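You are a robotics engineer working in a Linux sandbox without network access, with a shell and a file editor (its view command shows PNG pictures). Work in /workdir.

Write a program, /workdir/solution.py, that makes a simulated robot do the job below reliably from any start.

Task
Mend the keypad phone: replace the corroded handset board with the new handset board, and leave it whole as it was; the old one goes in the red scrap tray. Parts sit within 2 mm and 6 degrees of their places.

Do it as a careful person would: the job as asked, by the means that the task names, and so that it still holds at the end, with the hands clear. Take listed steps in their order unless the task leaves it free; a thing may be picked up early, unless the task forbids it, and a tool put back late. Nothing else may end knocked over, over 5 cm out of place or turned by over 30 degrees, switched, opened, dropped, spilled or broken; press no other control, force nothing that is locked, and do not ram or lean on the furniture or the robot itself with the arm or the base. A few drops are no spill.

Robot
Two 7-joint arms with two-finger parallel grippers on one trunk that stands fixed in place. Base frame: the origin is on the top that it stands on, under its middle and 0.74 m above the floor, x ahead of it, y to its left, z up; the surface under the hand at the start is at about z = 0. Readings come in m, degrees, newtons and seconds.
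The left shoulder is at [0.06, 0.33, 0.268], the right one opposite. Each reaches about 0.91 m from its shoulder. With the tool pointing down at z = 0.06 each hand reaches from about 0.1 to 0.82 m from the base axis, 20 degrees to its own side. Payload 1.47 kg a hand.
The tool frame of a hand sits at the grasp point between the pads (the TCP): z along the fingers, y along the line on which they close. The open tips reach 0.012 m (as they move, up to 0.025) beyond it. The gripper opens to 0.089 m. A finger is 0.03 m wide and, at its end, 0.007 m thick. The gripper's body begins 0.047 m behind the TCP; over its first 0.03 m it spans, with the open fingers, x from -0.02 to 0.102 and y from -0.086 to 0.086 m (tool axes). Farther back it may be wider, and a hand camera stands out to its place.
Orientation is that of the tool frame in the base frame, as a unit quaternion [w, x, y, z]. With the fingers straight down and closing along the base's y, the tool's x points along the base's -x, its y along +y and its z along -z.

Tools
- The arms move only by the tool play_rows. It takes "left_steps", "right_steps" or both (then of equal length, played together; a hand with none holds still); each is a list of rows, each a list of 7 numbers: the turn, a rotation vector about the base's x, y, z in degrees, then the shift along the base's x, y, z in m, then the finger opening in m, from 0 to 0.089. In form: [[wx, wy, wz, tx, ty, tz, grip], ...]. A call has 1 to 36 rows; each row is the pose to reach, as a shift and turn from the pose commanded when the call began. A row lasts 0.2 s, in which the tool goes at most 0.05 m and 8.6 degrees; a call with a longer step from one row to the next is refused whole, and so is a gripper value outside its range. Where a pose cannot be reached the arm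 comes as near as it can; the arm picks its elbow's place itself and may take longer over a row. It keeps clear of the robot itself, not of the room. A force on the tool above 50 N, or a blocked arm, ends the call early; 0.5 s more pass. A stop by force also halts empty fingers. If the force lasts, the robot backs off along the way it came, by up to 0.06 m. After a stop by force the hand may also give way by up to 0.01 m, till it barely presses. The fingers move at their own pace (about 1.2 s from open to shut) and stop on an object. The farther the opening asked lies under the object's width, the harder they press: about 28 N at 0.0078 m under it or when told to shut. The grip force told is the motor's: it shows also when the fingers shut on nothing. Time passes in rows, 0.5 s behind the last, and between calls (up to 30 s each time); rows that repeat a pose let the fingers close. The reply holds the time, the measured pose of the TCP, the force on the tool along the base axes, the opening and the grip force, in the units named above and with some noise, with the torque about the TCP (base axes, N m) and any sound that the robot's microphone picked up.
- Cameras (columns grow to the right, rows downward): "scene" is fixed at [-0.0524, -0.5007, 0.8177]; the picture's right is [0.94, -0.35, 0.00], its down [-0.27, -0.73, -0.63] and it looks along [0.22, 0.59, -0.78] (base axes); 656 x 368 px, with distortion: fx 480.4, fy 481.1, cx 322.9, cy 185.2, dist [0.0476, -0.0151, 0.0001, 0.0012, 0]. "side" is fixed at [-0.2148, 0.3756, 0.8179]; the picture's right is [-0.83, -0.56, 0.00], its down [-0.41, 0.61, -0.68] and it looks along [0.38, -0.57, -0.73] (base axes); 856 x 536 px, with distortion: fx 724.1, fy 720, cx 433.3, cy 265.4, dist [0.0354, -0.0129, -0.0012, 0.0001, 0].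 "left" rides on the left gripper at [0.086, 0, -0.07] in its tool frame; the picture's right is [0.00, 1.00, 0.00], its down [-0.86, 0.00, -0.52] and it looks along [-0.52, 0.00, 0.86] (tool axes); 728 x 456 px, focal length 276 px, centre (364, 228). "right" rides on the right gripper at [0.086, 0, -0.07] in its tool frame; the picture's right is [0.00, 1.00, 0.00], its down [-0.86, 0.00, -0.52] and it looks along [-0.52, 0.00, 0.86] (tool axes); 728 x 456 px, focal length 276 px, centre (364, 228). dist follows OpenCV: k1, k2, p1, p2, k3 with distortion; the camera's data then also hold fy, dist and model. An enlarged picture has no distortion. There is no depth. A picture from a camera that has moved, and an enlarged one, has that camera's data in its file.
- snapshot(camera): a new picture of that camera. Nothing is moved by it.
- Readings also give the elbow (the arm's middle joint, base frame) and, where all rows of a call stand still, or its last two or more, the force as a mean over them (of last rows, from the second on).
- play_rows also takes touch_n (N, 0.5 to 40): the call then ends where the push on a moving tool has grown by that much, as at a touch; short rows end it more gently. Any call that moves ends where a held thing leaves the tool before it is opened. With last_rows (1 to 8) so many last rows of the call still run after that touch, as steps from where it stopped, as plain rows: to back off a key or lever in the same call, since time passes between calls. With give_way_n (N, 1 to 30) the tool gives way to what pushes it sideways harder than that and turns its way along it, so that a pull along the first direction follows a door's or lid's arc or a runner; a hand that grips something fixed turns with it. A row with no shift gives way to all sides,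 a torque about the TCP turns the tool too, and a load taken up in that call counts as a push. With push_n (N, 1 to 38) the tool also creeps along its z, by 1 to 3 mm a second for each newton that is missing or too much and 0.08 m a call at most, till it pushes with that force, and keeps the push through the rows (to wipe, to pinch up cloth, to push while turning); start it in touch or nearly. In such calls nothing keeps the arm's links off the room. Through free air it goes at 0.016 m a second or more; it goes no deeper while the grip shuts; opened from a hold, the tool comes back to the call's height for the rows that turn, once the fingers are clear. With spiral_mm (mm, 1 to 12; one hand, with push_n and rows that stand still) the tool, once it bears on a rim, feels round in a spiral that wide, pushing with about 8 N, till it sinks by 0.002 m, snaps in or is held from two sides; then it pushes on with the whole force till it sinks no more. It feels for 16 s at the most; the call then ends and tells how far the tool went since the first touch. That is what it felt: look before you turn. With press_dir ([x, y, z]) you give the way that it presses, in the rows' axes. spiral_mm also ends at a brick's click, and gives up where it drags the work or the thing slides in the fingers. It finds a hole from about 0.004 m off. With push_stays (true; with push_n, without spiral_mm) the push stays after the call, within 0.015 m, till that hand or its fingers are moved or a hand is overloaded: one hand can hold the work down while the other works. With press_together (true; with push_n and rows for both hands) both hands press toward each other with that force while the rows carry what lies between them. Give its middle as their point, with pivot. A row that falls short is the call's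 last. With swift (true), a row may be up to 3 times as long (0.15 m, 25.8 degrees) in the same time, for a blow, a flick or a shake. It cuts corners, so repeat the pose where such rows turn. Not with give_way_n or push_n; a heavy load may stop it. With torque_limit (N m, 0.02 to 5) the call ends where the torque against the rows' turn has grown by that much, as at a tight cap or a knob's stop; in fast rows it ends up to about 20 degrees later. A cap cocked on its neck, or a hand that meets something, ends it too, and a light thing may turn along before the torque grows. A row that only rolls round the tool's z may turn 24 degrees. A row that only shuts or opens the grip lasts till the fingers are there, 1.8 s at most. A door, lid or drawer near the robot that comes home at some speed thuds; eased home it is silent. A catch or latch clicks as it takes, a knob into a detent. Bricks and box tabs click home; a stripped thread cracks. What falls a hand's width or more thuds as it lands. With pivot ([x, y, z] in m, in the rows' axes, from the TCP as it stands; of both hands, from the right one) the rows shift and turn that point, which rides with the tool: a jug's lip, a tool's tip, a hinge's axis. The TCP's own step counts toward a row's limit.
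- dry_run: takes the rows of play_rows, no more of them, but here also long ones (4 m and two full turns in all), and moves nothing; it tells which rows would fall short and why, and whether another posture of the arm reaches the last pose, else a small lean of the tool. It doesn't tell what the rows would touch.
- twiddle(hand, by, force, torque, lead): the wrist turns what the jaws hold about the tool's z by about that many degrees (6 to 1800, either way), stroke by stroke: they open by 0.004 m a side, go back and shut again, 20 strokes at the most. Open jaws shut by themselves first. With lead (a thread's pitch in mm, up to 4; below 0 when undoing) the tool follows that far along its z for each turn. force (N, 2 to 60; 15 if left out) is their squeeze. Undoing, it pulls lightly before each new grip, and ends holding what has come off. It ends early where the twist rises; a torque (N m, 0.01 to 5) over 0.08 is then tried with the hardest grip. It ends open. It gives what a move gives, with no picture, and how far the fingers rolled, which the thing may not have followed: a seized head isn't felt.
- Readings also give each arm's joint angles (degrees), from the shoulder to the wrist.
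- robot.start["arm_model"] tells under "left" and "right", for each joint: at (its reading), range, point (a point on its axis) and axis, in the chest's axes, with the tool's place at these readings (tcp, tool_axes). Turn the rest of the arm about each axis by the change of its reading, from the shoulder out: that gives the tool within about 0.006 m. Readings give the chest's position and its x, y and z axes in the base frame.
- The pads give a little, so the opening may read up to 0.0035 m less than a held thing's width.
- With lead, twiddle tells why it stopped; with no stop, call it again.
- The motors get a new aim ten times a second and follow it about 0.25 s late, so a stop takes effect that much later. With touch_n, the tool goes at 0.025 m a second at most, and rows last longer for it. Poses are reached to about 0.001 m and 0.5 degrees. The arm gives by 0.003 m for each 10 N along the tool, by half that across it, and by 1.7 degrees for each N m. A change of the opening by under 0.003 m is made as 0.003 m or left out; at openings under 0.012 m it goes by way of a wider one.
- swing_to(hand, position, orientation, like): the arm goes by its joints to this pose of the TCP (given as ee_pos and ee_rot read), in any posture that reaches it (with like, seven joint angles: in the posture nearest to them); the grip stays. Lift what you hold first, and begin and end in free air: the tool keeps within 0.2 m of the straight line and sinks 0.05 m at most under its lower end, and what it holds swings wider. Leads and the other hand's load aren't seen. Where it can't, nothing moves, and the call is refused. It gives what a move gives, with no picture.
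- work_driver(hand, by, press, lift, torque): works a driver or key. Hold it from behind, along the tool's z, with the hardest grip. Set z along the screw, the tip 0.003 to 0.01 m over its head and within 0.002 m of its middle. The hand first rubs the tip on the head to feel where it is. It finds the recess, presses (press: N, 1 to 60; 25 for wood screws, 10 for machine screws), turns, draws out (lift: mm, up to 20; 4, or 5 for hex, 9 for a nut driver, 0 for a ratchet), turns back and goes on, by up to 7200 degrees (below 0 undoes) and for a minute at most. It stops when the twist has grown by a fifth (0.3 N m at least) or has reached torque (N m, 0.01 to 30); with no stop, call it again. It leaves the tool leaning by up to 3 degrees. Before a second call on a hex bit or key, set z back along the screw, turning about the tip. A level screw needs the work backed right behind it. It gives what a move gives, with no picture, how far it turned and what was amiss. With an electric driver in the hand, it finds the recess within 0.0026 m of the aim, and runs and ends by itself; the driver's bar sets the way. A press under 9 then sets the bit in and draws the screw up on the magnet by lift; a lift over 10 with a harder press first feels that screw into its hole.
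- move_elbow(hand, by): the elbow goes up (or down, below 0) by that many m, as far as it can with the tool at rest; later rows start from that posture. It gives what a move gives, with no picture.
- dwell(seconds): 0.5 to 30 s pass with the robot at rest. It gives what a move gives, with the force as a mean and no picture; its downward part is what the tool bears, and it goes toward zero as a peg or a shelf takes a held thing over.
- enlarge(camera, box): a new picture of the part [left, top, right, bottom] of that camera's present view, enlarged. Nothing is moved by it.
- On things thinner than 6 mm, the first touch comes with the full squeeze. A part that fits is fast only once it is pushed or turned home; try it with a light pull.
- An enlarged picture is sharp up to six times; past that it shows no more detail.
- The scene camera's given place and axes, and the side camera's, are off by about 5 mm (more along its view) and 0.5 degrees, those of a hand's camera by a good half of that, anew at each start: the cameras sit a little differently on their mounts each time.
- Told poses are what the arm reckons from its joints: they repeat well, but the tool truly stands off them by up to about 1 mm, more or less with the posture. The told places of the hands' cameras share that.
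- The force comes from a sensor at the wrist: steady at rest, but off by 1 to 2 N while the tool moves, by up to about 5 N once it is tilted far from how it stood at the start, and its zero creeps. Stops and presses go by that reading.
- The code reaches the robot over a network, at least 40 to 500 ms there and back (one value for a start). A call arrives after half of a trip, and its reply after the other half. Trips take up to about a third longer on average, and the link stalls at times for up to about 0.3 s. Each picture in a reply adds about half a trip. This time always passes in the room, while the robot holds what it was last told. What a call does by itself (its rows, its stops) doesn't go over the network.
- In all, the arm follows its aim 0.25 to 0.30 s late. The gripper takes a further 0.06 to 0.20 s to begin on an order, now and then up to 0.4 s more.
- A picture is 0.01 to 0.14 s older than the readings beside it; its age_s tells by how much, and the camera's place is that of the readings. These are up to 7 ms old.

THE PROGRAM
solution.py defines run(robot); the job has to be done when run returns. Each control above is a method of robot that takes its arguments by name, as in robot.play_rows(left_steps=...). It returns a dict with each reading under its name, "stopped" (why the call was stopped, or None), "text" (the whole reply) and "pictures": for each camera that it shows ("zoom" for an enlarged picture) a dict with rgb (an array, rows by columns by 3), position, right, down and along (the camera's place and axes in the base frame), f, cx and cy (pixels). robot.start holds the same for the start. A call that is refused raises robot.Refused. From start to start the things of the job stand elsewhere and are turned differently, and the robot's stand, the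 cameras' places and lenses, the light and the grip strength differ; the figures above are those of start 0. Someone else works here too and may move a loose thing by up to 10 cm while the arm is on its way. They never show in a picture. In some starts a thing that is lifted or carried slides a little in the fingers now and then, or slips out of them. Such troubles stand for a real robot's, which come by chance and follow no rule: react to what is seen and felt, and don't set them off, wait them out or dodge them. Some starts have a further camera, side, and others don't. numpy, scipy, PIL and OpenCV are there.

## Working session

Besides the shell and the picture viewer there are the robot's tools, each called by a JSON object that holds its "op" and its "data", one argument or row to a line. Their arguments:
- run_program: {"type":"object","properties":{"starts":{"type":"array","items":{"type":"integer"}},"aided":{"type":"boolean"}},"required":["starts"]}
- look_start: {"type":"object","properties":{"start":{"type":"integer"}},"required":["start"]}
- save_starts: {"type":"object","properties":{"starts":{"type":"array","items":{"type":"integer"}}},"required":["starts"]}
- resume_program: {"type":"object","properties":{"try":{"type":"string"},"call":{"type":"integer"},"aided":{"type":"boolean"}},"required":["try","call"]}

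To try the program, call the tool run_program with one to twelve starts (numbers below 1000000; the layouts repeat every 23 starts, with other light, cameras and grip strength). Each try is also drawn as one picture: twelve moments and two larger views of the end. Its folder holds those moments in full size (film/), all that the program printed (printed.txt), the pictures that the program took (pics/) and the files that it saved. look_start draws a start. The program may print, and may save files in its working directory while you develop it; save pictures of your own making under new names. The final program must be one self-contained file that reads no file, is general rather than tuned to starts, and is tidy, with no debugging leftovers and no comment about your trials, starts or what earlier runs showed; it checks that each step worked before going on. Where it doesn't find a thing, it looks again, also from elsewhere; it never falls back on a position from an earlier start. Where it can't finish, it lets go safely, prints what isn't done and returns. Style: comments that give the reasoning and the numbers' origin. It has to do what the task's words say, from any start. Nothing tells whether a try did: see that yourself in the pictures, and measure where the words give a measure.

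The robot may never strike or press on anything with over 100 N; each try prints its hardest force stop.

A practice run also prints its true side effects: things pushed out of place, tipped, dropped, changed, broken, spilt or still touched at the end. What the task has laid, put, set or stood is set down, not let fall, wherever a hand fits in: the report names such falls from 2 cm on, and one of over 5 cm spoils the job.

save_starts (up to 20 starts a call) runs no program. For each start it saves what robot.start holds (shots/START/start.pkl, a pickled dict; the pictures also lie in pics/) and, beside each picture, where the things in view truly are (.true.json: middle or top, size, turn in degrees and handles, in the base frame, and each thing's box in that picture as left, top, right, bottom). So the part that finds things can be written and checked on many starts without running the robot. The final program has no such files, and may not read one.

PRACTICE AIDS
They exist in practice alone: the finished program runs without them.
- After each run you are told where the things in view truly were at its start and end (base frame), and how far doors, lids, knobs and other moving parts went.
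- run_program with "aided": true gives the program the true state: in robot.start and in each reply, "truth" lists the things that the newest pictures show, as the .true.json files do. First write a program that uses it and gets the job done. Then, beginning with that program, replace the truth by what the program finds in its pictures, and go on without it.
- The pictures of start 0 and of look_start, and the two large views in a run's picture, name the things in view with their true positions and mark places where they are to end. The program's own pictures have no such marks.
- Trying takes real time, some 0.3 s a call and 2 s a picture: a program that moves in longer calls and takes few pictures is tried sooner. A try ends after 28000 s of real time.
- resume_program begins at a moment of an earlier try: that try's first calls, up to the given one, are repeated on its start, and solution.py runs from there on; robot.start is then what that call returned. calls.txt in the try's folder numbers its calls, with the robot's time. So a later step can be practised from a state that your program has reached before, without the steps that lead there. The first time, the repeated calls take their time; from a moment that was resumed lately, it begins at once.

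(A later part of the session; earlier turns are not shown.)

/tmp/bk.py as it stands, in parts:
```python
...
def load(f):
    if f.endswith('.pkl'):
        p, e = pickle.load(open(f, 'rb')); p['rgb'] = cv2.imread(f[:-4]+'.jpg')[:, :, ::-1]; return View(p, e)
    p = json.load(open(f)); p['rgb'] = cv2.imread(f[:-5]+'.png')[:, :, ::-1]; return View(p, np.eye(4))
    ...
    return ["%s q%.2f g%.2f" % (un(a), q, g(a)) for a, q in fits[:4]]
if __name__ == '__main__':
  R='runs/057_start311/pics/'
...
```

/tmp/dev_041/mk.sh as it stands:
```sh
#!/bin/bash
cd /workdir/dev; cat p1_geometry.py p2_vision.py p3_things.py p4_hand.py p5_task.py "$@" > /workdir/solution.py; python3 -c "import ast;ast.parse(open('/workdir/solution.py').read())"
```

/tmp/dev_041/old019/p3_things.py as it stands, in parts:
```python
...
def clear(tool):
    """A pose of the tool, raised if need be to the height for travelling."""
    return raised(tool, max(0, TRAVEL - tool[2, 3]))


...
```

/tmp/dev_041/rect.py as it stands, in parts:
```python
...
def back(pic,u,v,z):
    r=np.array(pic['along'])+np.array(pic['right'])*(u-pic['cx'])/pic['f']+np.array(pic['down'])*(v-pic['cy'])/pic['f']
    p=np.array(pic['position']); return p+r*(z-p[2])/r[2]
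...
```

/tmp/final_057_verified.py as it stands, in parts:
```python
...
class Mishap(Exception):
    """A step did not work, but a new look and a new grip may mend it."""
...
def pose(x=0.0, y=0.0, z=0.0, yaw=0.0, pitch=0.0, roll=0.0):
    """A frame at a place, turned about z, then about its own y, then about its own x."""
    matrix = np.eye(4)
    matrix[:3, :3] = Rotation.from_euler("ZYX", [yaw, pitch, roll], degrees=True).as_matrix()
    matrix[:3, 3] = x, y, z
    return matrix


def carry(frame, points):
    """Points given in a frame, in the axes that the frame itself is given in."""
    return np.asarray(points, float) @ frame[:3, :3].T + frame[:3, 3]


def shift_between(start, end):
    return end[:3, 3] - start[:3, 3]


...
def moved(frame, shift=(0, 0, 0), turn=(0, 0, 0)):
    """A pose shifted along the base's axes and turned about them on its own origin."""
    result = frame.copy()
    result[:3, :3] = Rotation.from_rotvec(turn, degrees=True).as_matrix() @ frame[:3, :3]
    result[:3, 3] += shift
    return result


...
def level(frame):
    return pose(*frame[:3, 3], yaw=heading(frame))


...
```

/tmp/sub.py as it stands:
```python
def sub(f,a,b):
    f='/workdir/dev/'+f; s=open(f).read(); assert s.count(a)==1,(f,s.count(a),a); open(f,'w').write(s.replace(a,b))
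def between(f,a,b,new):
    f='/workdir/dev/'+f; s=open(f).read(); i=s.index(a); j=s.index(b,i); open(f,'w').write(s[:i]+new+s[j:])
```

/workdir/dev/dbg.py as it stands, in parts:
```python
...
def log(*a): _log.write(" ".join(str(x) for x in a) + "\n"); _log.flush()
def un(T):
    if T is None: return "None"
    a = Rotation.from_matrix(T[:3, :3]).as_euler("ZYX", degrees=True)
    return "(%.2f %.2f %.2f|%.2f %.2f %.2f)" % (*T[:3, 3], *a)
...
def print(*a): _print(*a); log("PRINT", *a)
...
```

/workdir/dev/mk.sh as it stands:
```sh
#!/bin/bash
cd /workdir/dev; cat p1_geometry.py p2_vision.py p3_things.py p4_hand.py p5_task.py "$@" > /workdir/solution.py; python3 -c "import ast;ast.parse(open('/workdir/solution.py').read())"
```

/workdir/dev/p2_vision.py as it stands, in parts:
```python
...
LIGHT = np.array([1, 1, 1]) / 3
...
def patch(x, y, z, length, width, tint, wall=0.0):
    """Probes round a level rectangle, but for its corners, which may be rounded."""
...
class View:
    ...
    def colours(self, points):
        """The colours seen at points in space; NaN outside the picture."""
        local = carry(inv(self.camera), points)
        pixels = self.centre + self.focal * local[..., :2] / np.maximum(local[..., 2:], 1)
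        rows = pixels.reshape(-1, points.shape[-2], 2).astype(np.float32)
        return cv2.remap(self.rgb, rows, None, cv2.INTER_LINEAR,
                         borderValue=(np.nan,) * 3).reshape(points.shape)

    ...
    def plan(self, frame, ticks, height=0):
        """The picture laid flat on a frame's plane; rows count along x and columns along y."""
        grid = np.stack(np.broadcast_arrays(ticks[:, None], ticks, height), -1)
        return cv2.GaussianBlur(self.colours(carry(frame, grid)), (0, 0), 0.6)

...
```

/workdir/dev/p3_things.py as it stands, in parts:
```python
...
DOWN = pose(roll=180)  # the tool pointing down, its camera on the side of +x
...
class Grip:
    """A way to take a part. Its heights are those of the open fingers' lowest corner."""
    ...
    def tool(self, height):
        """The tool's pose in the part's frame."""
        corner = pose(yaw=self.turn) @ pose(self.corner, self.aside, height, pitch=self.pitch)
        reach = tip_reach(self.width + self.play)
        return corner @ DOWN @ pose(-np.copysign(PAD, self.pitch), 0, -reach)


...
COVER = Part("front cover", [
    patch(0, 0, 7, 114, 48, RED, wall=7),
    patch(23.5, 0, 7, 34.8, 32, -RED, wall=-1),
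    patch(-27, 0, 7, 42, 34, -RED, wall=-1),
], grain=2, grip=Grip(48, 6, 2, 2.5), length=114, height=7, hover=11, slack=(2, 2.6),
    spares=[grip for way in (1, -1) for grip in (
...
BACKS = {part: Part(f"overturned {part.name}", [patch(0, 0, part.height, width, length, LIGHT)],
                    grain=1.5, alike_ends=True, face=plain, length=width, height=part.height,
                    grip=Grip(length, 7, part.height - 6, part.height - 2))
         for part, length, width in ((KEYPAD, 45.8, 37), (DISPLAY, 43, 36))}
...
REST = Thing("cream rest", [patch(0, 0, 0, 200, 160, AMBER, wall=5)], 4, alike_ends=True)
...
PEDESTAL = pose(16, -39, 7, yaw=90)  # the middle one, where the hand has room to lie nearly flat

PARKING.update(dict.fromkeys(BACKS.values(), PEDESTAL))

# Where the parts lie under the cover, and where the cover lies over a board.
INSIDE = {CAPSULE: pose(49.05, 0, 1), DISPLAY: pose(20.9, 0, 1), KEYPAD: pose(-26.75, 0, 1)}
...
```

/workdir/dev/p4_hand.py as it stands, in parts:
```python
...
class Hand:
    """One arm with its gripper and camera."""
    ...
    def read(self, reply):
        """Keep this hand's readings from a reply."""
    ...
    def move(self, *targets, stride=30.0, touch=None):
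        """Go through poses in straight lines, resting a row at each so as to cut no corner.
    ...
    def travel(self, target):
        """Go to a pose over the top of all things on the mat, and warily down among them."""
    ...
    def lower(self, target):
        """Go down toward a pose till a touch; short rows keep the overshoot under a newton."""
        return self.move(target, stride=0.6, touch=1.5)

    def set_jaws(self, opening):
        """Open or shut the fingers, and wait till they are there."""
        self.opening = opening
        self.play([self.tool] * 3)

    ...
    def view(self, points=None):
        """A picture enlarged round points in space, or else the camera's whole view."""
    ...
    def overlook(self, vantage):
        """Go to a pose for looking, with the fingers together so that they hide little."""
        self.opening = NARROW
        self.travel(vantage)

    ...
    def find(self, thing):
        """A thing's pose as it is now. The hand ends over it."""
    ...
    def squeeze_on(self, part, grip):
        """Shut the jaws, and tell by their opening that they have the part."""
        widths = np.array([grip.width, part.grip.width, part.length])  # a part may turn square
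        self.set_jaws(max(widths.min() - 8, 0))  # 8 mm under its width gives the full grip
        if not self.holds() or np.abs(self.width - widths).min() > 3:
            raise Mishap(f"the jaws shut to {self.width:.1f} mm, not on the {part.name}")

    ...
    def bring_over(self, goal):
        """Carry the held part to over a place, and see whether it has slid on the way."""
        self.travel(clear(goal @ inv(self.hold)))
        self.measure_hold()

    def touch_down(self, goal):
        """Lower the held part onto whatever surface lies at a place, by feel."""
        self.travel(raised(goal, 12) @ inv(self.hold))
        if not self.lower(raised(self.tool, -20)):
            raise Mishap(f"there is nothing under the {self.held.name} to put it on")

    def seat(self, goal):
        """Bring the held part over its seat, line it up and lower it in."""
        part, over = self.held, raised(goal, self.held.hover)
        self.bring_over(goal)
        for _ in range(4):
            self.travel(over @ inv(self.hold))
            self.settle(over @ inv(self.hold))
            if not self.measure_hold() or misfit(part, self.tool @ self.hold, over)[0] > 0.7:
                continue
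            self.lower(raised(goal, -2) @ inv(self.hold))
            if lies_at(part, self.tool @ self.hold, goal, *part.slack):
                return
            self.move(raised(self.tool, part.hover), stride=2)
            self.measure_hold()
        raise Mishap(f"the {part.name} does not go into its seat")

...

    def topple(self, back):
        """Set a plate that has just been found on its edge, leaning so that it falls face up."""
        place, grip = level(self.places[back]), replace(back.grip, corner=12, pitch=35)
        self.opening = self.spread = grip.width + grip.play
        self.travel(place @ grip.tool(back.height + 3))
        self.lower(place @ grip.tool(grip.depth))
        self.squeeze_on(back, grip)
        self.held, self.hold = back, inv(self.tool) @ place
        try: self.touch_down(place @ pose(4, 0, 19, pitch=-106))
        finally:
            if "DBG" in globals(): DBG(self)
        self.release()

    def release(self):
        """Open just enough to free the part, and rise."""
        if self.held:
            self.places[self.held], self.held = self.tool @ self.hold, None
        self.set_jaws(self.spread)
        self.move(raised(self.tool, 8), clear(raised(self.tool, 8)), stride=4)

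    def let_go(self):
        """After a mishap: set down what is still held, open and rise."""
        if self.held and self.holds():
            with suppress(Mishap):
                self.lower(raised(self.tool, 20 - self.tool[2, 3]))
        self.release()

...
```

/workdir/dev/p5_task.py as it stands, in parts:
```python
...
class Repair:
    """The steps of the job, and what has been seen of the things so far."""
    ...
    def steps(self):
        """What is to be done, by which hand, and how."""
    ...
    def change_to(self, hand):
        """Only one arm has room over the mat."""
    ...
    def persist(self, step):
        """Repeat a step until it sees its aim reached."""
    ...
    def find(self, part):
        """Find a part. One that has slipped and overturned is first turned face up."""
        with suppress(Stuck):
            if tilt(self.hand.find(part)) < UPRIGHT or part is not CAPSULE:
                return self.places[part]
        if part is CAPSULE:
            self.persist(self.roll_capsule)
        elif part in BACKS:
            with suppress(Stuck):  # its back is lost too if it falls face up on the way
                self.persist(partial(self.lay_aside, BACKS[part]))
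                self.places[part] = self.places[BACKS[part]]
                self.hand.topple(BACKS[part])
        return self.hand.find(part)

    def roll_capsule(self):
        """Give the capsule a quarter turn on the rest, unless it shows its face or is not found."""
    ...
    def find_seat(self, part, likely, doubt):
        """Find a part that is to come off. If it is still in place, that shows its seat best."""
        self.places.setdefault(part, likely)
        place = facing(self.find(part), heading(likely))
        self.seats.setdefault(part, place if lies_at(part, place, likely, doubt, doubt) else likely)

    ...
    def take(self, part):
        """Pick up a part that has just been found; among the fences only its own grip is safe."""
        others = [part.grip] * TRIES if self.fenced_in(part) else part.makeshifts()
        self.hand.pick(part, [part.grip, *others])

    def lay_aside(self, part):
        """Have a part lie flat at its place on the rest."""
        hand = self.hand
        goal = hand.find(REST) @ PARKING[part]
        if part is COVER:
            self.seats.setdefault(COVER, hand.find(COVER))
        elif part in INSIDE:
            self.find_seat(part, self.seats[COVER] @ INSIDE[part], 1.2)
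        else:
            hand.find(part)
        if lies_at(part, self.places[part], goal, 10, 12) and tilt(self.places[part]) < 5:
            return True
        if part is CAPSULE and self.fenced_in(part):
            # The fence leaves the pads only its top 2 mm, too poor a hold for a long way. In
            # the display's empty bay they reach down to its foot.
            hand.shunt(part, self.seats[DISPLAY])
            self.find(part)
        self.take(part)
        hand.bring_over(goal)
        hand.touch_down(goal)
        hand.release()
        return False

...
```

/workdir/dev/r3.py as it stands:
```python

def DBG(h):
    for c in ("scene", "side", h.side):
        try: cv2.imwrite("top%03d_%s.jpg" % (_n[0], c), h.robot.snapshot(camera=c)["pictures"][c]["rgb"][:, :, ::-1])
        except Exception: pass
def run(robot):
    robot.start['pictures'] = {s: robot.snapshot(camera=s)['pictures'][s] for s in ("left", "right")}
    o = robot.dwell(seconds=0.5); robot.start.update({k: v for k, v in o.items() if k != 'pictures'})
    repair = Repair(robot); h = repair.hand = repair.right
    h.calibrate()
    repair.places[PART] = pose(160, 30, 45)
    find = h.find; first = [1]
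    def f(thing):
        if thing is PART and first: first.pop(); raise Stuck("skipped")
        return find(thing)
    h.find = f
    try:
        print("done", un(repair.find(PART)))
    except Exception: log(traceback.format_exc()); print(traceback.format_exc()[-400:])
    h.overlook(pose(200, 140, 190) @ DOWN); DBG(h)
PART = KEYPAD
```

View /tmp/m3.png

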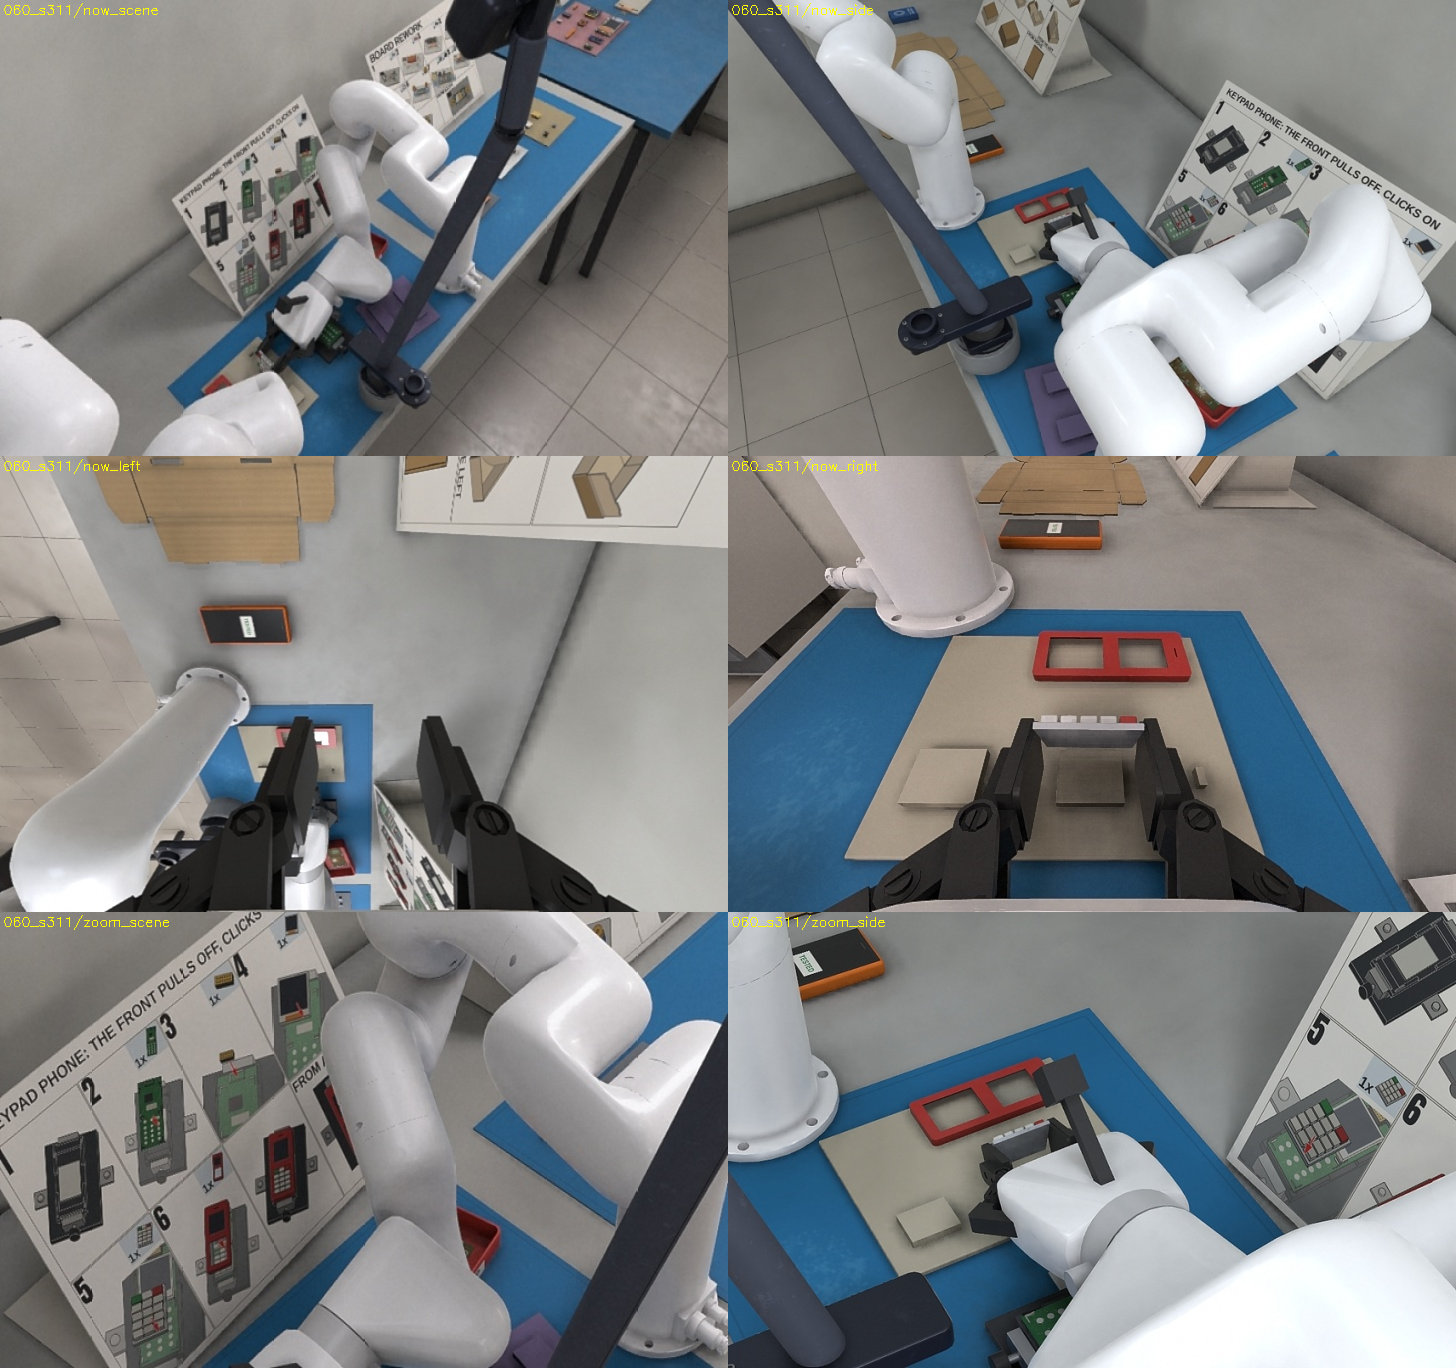

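```bash
cd /workdir; cat > /tmp/bk4.py <<'EOF'
exec(open('/tmp/bk.py').read().split("if __name__")[0])
v = load('runs/059_start311/v052.pkl')
fr = pose(185.14, 185.34, 6.4, -0.12)
t = np.arange(-105, 105, 0.25)
im = np.nan_to_num(v.plan(fr, t, 7))[::-1, ::-1, ::-1].astype(np.uint8).copy()
for k in range(-100, 101, 10):
    p = int((105-k)*4); c = (0,0,255) if k % 50 == 0 else (90,90,90)
    cv2.line(im, (p,0), (p,12), c); cv2.line(im, (0,p), (12,p), c)
    if k % 20 == 0:
        cv2.putText(im, str(k), (p-10, 26), 0, .35, (0,0,0)); cv2.putText(im, str(k), (14, p+4), 0, .35, (0,0,0))
cv2.imwrite('/tmp/plan.png', im)
EOF
python3 /tmp/bk4.py; grep -h -A12 "> roll" runs/0[45]*/log.txt | grep -B1 "> release" | grep "#" | cut -c1-90 | head -8;  grep -h -A14 "> roll" runs/0[45]*/log.txt | grep -c "in the right hand"
```

```text
0
```

View /tmp/plan.png

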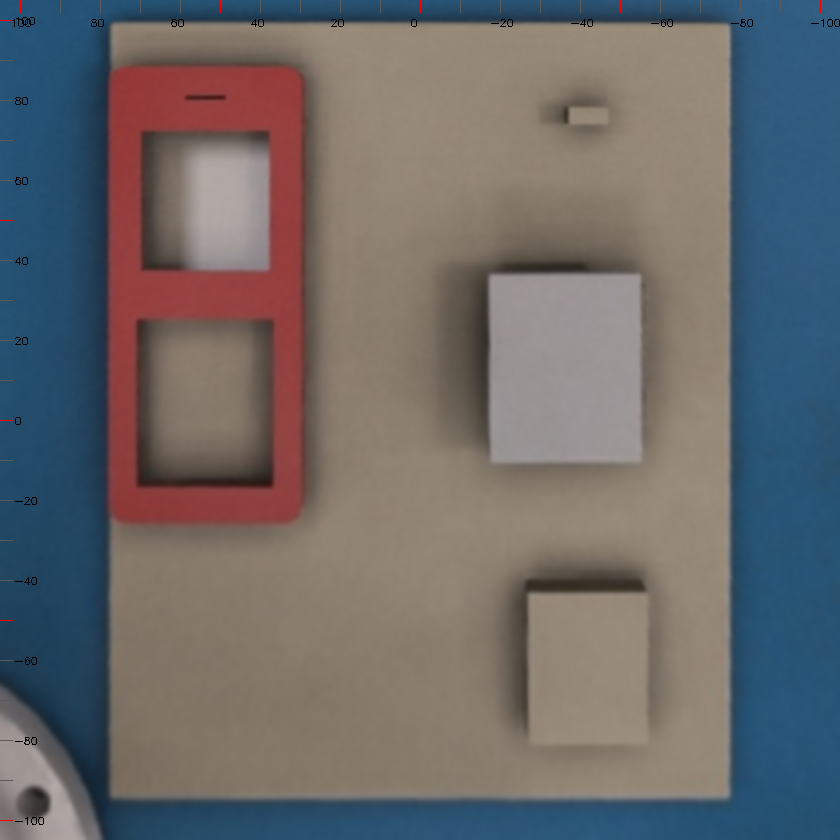

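```bash
cd /workdir; cat > /tmp/bk4.py <<'EOF'
exec(open('/tmp/bk.py').read().split("if __name__")[0])
v = load('runs/059_start311/v009.pkl')
fr = pose(184.83, 185.24, 6.4, -0.1)
for L, W, x in ((39, 29, 16), (38, 30, -62)):
    pr = patch(0, 0, 0, L, W, LIGHT)
    t = np.arange(-70, -10, 0.25)
    c = v.colours(carry(fr, np.stack([np.full_like(t, x), t, np.full_like(t, 7)], -1))[None])[0].mean(-1)
    g = np.gradient(c); print('y edges', t[np.argmax(g)], t[np.argmin(g)])
    t = np.arange(x-30, x+30, 0.25)
    c = v.colours(carry(fr, np.stack([t, np.full_like(t, -42), np.full_like(t, 7)], -1))[None])[0].mean(-1)
    g = np.gradient(c); print('x edges', t[np.argmax(g)], t[np.argmin(g)])
EOF
python3 /tmp/bk4.py; for f in $(grep -l "> roll" runs/*/log.txt | tail -6); do echo $f; grep -A16 "> roll" $f | grep -B1 "> release" | grep "#" | cut -c1-75 | head -2; done
```

```text
y edges -56.5 -27.75
x edges -0.75 34.0
y edges -57.25 -27.25
x edges -80.25 -42.75
runs/034_start35/log.txt
      #19 t238 r (199.70 126.20 40.50|89.67 -65.76 0.21) F [0.5, 1.2, -2.0]
      #38 t283 r (199.80 126.50 40.70|90.38 -65.81 -0.44) F [0.9, 1.1, -1.8
runs/035_start6/log.txt
      #202 t538 r (201.30 124.90 40.60|90.16 -65.58 -0.11) F [-1.6, -0.9, 2
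      #221 t581 r (201.00 127.10 40.00|89.66 -65.92 -0.07) F [-1.1, -0.4, 1
runs/037_start35/log.txt
      #19 t239 r (199.00 126.90 40.80|89.77 -66.05 0.05) F [0.7, 1.1, -2.2]
      #36 t280 r (199.30 126.40 41.40|89.45 -66.12 0.55) F [0.9, 0.9, -1.7]
runs/042_start53/log.txt
      #169 t509 r (201.30 127.80 40.90|89.23 -66.12 0.89) F [0.6, 0.3, 2.8]
      #186 t552 r (201.20 128.20 40.70|90.39 -66.17 -0.45) F [0.5, 0.4, 2.8
runs/043_start50/log.txt
runs/044_start50/log.txt
      #19 t226 r (201.00 127.10 39.80|89.84 -65.58 0.11) F [0.3, 3.3, 1.9] 
```

```bash
cd /workdir/dev; python3 - <<'EOF'
exec(open('/tmp/sub.py').read())
sub('p3_things.py', '''PARKING.update(dict.fromkeys(BACKS.values(), PEDESTAL))
''', '''
# A plate topples from 100 degrees on. The hand can turn it by 95: from a lean of 35, with the
# camera just over the parked cover, to one of 60, with the wrist just over the phone. The slope
# from the rest's edge up to the pedestal gives the remainder.
SLOPE = 16
RAMP = pose(16, -64, 5, yaw=90, pitch=-SLOPE)
ON_EDGE = pose(34, 7, 17, yaw=90, pitch=-SLOPE - 95)
''')
between('p4_hand.py', '    def topple(self', '    def release(self', '''    def topple(self, back, goal):
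        """Take a plate off the ramp and set it on its edge, so that it falls face up."""
        place = level(self.find(back)) @ pose(pitch=-SLOPE)
        grip = replace(back.grip, corner=12, pitch=35 + SLOPE)
        self.opening = self.spread = grip.width + grip.play
        self.travel(place @ grip.tool(back.height + 3))
        self.lower(place @ grip.tool(grip.depth))
        self.squeeze_on(back, grip)
        self.held, self.hold = back, inv(self.tool) @ place
        try: self.touch_down(goal)
        finally:
            if "DBG" in globals(): DBG(self)
        self.release()

''')
sub('p5_task.py', '''                self.persist(partial(self.lay_aside, BACKS[part]))
                self.places[part] = self.places[BACKS[part]]
                self.hand.topple(BACKS[part])
        return self.hand.find(part)

''', '''                self.turn_over(BACKS[part])
        return self.hand.find(part)

    def turn_over(self, back):
        """Bring a plate that lies face down to the ramp on the rest, and topple it from there."""
        hand = self.hand
        rest = hand.find(REST)
        hand.find(back)
        self.take(back)
        hand.lay(rest @ RAMP)
        hand.topple(back, rest @ ON_EDGE)

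''')
sub('p5_task.py', '''        elif part in INSIDE:
            self.find_seat(part, self.seats[COVER] @ INSIDE[part], 1.2)
        else:
            hand.find(part)
''', '''        else:
            self.find_seat(part, self.seats[COVER] @ INSIDE[part], 1.2)
''')
sub('p5_task.py', '''        hand.bring_over(goal)
        hand.touch_down(goal)
        hand.release()
''', '''        hand.lay(goal)
''')
sub('p4_hand.py', '''    def seat(self, goal):
''', '''    def lay(self, goal):
        """Carry the held part to a place on the rest and leave it there."""
        self.bring_over(goal)
        self.touch_down(goal)
        self.release()

    def seat(self, goal):
''')
EOF
./mk.sh dbg.py r3.py
```

```text
(no output)
```

{"op": "resume_program", "data": {
  "try": "057_start311",
  "call": 267
}}

```text
start 311: the program ran to its end; ended at 675 s after 94 calls; force stops 0; side effects: none; picture: runs/061_start311/film.png
truly, at the start (base frame, m): new handset board middle [0.092, -0.117, 0.015], turned -102.0 degrees; keypad middle [0.163, 0.0, 0.031], turned -90.0 degrees; small display middle [0.211, 0.0, 0.029], turned -90.0 degrees; front cover middle [0.19, 0.0, 0.029], turned -90.0 degrees; scrap top [0.245, -0.2, 0.006], turned -79.0 degrees; leaflet middle [0.463, -0.102, 0.133], turned -85.0 degrees; red scrap tray middle [0.245, -0.2, 0.015], turned -79.0 degrees; washer middle [0.247, -0.447, 0.015], turned -90.0 degrees; cream cover rest middle [0.185, 0.185, 0.008], turned -90.0 degrees; washer middle [0.247, -0.492, 0.015], turned -90.0 degrees
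truly, at the end (base frame, m): new handset board middle [0.19, 0.0, 0.027], turned -90.0 degrees; keypad middle [0.218, 0.178, 0.01], turned -90.0 degrees; small display middle [0.211, 0.0, 0.029], turned -90.0 degrees; receiver capsule middle [0.239, 0.0, 0.029], turned -89.0 degrees; front cover middle [0.216, 0.239, 0.01], turned -90.0 degrees; corroded handset board middle [0.246, -0.201, 0.007], turned -169.0 degrees; scrap top [0.245, -0.2, 0.006], turned -79.0 degrees; cream cover rest middle [0.185, 0.185, 0.008], turned -90.0 degrees; purple board rest middle [0.084, -0.155, 0.008], turned -102.0 degrees; leaflet middle [0.463, -0.102, 0.133], turned -85.0 degrees; brown return box right front ear middle [0.271, 0.631, 0.002], turned to -0.0 degrees (shut 90.0, open 0.0); mended orange phone middle [0.15, 0.465, 0.008], turned -90.0 degrees; red scrap tray middle [0.245, -0.2, 0.015], turned -79.0 degrees; brown return box inner wall middle [0.15, 0.577, 0.002], turned to -0.0 degrees (shut 90.0, open 0.0); brown return box wall top middle [0.15, 0.605, 0.002], turned to -0.0 degrees (shut 90.0, open 0.0); brown return box front wall middle [0.15, 0.632, 0.002], turned to -0.0 degrees (shut 90.0, open 0.0)
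truly, parts that move: brown return box right front ear turns from 90 (shut) to 0 (open) degrees: -0 at the start, -0 to -0 on the way, -0 at the end; brown return box inner wall turns from 90 (shut) to 0 (open) degrees: -0 at the start, -0 to -0 on the way, -0 at the end; brown return box wall top turns from 90 (shut) to 0 (open) degrees: -0 at the start, -0 to -0 on the way, -0 at the end; brown return box front wall turns from 90 (shut) to 0 (open) degrees: -0 at the start, -0 to -0 on the way, -0 at the end; brown return box right side turns from 90 (shut) to 0 (open) degrees: 0 at the start, 0 to 0 on the way, 0 at the end
done (218.52 177.98 6.89|-0.08 -0.31 -0.09)
```

```bash
cd /workdir; grep -v "misfit" runs/061_start311/log.txt | cut -c1-200 | sed 's/stopped in row.*J \[/STOP J[/' | sed -n '/> bring_over/,$p' | head -60; ls runs/061_start311/top*
```

```text
 > bring_over (201.04 121.29 11.37|89.91 -16.00 0.00) 
      #45 t574 r (198.90 118.70 66.80|92.10 -38.11 -2.61) F [0.3, 0.4, 0.4] w44.5 23.7  J [60, 12, 16, 136, 133, 7, -148]
    look v046 overturned keypad (200.89 121.79 30.69|90.47 -19.03 -0.12) q 0.78 4
    grip (9.48 1.16 34.64|1.41 -19.21 -2.17)
 > touch_down (201.04 121.29 11.37|89.91 -16.00 0.00) 
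 > swing (330.00 -520.00 350.00|-90.00 0.00 180.00) 
      #47 t577 r (199.20 118.20 350.50|92.48 -38.43 -2.92) F [0.1, 0.5, 0.0] w44.5 24.3  J [41, -29, 24, 136, 40, 40, -49]
      #48 t581 r (330.60 -520.30 349.50|-89.84 0.00 -0.16) F [0.4, 0.4, 0.0] w44.5 23.6  J [25, -42, -40, 122, -25, 92, 82]
    J [24.6, -41.6, -39.6, 122.1, -25.1, 92.3, 81.8]
 > swing (230.00 0.00 350.00|0.00 0.00 180.00) 
      #49 t582 r (330.30 -519.90 350.70|-89.84 0.00 -0.16) F [0.3, 0.4, -0.1] w44.5 23.6  J [25, -42, -40, 122, -25, 92, 82]
      #50 t584 r (228.20 1.30 349.20|0.23 0.23 0.00) F [0.4, 0.2, -0.3] w44.5 23.4  J [60, -20, 2, 118, 1, 83, 62]
    J [60.0, -20.5, 2.4, 117.5, 1.0, 83.2, 62.0]
      #51 t589 r (201.90 119.70 67.20|91.36 -35.56 -2.65) F [0.1, 0.1, -0.1] w44.5 23.8  J [106, 12, -28, 138, 116, 11, -124]
      #52 t590 r (200.60 120.50 58.60|91.04 -35.21 -2.20) F [0.3, 0.4, 0.0] w44.5 23.7  J [105, 14, -28, 138, 118, 12, -125]
   > lower (200.60 120.50 38.60|91.04 -35.21 177.80) 
      #53 t596 r (200.20 120.80 46.00|91.04 -35.21 -2.20) F [0.4, 0.5, 1.2] w44.5 23.7 STOP J[106, 16, -29, 137, 
 > release 
      #54 t597 r (200.30 120.80 45.90|91.04 -35.21 -2.20) F [0.2, 0.5, 0.2] w50.4 0.0  J [106, 17, -29, 137, 122, 14, -128]
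      #55 t600 r (199.70 120.60 65.90|91.04 -35.21 -2.20) F [0.3, 0.3, -0.1] w50.4 0.0  J [105, 13, -27, 138, 116, 11, -123]
 > topple overturned keypad (219.15 192.27 23.37|-90.09 -69.00 180.00) 
 > find overturned keypad 
 > swing (330.00 -520.00 350.00|-90.00 0.00 180.00) 
      #56 t602 r (200.40 120.30 350.30|91.42 -35.21 -2.32) F [0.4, 0.4, 0.3] w53.5 0.0  J [75, -25, -5, 135, 13, 37, -29]
      #57 t606 r (330.20 -520.20 350.40|-90.00 -0.08 -0.08) F [0.5, 0.4, -0.2] w53.2 0.0  J [24, -42, -40, 122, -25, 92, 82]
    J [24.5, -41.8, -39.5, 122.1, -25.2, 92.3, 81.9]
 > swing (230.00 0.00 350.00|0.00 0.00 180.00) 
      #58 t607 r (330.20 -520.20 350.40|-89.84 -0.08 -0.08) F [0.4, 0.6, -0.3] w53.2 0.1  J [24, -42, -39, 122, -25, 92, 82]
      #59 t610 r (231.00 -1.40 350.10|-0.11 0.00 0.11) F [0.6, 0.3, -0.1] w53.2 0.2  J [59, -21, 3, 118, 1, 83, 62]
    J [59.3, -20.8, 2.6, 117.6, 1.0, 83.1, 61.7]
      #60 t614 r (200.00 122.60 66.40|89.60 -0.08 -0.08) F [0.3, 0.4, -0.1] w53.2 0.0  J [70, 15, 3, 127, -1, 37, -16]
    look v061 overturned keypad (202.30 126.86 12.84|90.56 -13.69 -1.21) q 0.84 4
      #62 t616 r (201.10 126.50 66.00|90.65 0.24 0.24) F [0.4, 0.2, -0.2] w53.2 0.0  J [70, 16, 3, 126, -1, 38, -17]
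    look v063 overturned keypad (202.41 127.17 12.88|90.70 -13.53 -1.27) q 0.84 4
      #64 t619 r (201.90 135.70 66.50|90.29 35.05 -0.42) F [0.1, 0.5, -0.5] w53.2 0.1  J [76, 43, 1, 83, -9, 89, -10]
      #65 t621 r (202.30 136.60 53.00|90.75 34.97 0.49) F [0.4, 0.3, -0.1] w53.5 0.1  J [76, 44, 2, 83, -8, 87, -11]
   > lower (202.27 138.83 43.88|90.70 35.00 180.00) 
      #66 t625 r (202.20 139.30 43.90|90.83 34.98 -0.33) F [0.3, 0.4, 0.0] w53.5 0.0  J [76, 45, 2, 82, -9, 87, -10]
      #67 t627 r (202.20 139.30 44.00|90.83 34.98 -0.33) F [0.2, 0.4, 0.5] w44.8 23.7  J [76, 45, 2, 82, -9, 87, -10]
 > touch_down (219.15 192.27 23.37|-90.09 -69.00 180.00) 
      #68 t631 r (219.30 159.30 66.00|89.62 -59.91 -0.16) F [0.3, 0.4, -0.1] w44.5 24.6  J [1, 64, 63, 150, 1, -48, -67]
      #69 t633 r (218.70 160.70 43.80|90.29 -60.16 -0.82) F [0.2, 0.5, 0.2] w44.5 24.2  J [3, 68, 59, 148, -2, -50, -68]
   > lower (218.70 160.70 23.80|90.29 -60.16 179.18) 
      #70 t636 r (218.40 160.70 40.00|90.35 -60.27 -0.77) F [0.4, 0.5, 1.1] w44.5 23.7 STOP J[3, 69, 58, 147, -3,
 > release 
      #71 t639 r (218.50 160.60 40.00|90.89 -60.23 -0.89) F [0.2, 0.4, 0.4] w52.4 0.0  J [3, 68, 58, 147, -4, -49, -68]
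      #72 t642 r (218.80 160.60 65.60|90.89 -60.23 -0.89) F [0.4, 0.4, 0.2] w52.4 0.1  J [1, 64, 62, 149, -1, -48, -66]
 > find keypad 
      #73 t647 r (159.70 30.30 84.60|-0.00 0.34 -0.11) F [0.3, 0.3, -0.3] w35.6 0.0  J [18, 54, 82, 121, 120, -66, -50]
    look v074 keypad None q 0.25 205
 > swing (330.00 -520.00 350.00|-90.00 0.00 180.00) 
      #75 t651 r (159.80 30.20 350.40|0.11 0.34 0.00) F [0.3, 0.3, -0.4] w15.7 0.1  J [17, 37, 95, 88, 144, -95, -70]
      #76 t657 r (330.20 -520.40 350.10|-90.00 -0.08 -0.08) F [0.4, 0.4, 0.0] w15.7 0.1  J [25, -42, -40, 122, -25, 92, 82]
    J [24.8, -41.9, -39.6, 122.1, -25.3, 92.3, 82.0]
 > swing (230.00 0.00 350.00|0.00 0.00 180.00) 
      #77 t658 r (330.20 -520.30 350.10|-90.00 -0.08 -0.08) F [0.5, 0.4, 0.1] w15.7 0.0  J [25, -42, -40, 122, -25, 92, 82]
      #78 t660 r (229.00 0.80 349.90|0.11 -0.34 -0.11) F [0.6, 0.1, -0.3] w15.7 0.1  J [60, -21, 3, 118, 1, 83, 62]
    J [59.7, -20.7, 2.8, 117.5, 0.6, 83.1, 62.1]
      #79 t662 r (151.20 29.20 190.40|0.11 0.34 0.11) F [0.1, 0.5, -0.1] w15.7 0.0  J [65, -17, 10, 140, 4, 56, 72]
      #81 t668 r (208.20 178.00 189.90|-0.34 0.12 0.23) F [0.3, 0.1, -0.2] w15.7 0.0  J [63, 13, 11, 107, -3, 60, 76]
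runs/061_start311/top070_right.jpg
runs/061_start311/top070_scene.jpg
runs/061_start311/top070_side.jpg
runs/061_start311/top085_right.jpg
runs/061_start311/top085_scene.jpg
runs/061_start311/top085_side.jpg
```

```bash
cd /workdir; grep -H "^DROP keypad\|^DROP display" runs/02[27]*/log.txt | sed 's/runs.//; s/.log.txt:DROP//' | awk '{gsub(/[(|]/," "); print $1,$2,$3,$4,$5}' | sort -k4 -n | awk '$4>8 && $4<70'; cd dev; python3 - <<'EOF'
exec(open('/tmp/sub.py').read())
sub('p3_things.py', 'RAMP = pose(16, -64, 5, yaw=90, pitch=-SLOPE)', 'RAMP = pose(16, -64, 7, yaw=90)')
sub('p3_things.py', '''                    grip=Grip(length, 7, part.height - 6, part.height - 2))''', '''                    grip=Grip(length, 7, part.height - 6, part.height - 2), soft=True)''')
EOF
cat > drop2.py <<'EOF'

# ======================= development only: let flat parts go over the phone's edge
def DBG(h): pass
_rng = [None]; _drops = {}; _shot = [0]
_bring = Hand.bring_over
def bring_over(self, goal):
    part = self.held
    if part in BACKS and not _drops.get(part) and goal[1, 3] > 100:
        _drops[part] = 1
        over = clear(goal @ inv(self.hold)); s = self.tool
        y = _rng[0].uniform(26, 34)
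        self.move(moved(s, shift_between(s, over) * y / shift_between(s, over)[1]))
        self.held = None; self.set_jaws(self.width + 12)
        log("DROP", part.name, un(self.tool))
        back = self.tool
        self.overlook(pose(np.clip(back[0, 3] - 10, 150, 280), 50, 140) @ DOWN)
        v = self.view(carry(pose(back[0, 3], 50, 10), [(x, y, 0) for x in (-60, 60) for y in (-70, 70)]))
        cv2.imwrite("drop_%s.jpg" % part.name, v.rgb[:, :, ::-1].astype(np.uint8))
        self.travel(back)
        self.places[part] = self.tool @ self.hold
        raise Mishap(f"the {part.name} was let go on purpose")
    return _bring(self, goal)
Hand.bring_over = bring_over
def run(robot):
    _rng[0] = np.random.default_rng(int(robot.start["pictures"]["scene"]["rgb"].sum()) % 100000)
    repair = Repair(robot)
    for name, hand, step in repair.steps()[:3]:
        try:
            repair.change_to(hand); repair.persist(step); log("RESULT ok", name)
        except (Stuck, Mishap, robot.Refused) as t:
            print("RESULT FAIL", name, t)
            try: repair.hand.let_go()
            except Exception: pass
            break
        except Exception:
            log(traceback.format_exc()); builtins.print(traceback.format_exc()[-400:]); break
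    log("END", _clock[0])
import builtins
def print(*a):
    log("PRINT", *a)
    if "RESULT" in a[0]: builtins.print(*a)
EOF
./mk.sh dbg.py drop2.py
```

```text
022_start2 display 212.66 13.80 65.82
022_start9 keypad 163.33 14.29 66.50
022_start3 keypad 163.30 15.58 66.21
022_start0 keypad 163.36 16.33 65.78
027_start2 keypad 163.53 22.05 66.12
027_start3 display 214.54 22.40 66.36
027_start0 keypad 163.31 22.45 66.00
027_start2 display 214.02 22.49 65.72
027_start3 keypad 163.56 23.01 66.21
022_start3 display 214.53 27.89 65.86
022_start2 keypad 163.67 29.59 65.65
022_start0 display 218.14 41.78 66.28
027_start5 keypad 163.36 44.75 66.48
027_start7 display 218.89 45.13 65.94
027_start0 display 218.86 45.24 66.09
022_start5 keypad 163.80 45.25 66.37
027_start4 keypad 164.22 45.37 66.25
022_start4 keypad 164.06 45.73 65.60
022_start7 display 222.43 55.45 66.01
027_start7 keypad 164.21 66.49 65.88
022_start11 display 223.53 69.68 66.08
```

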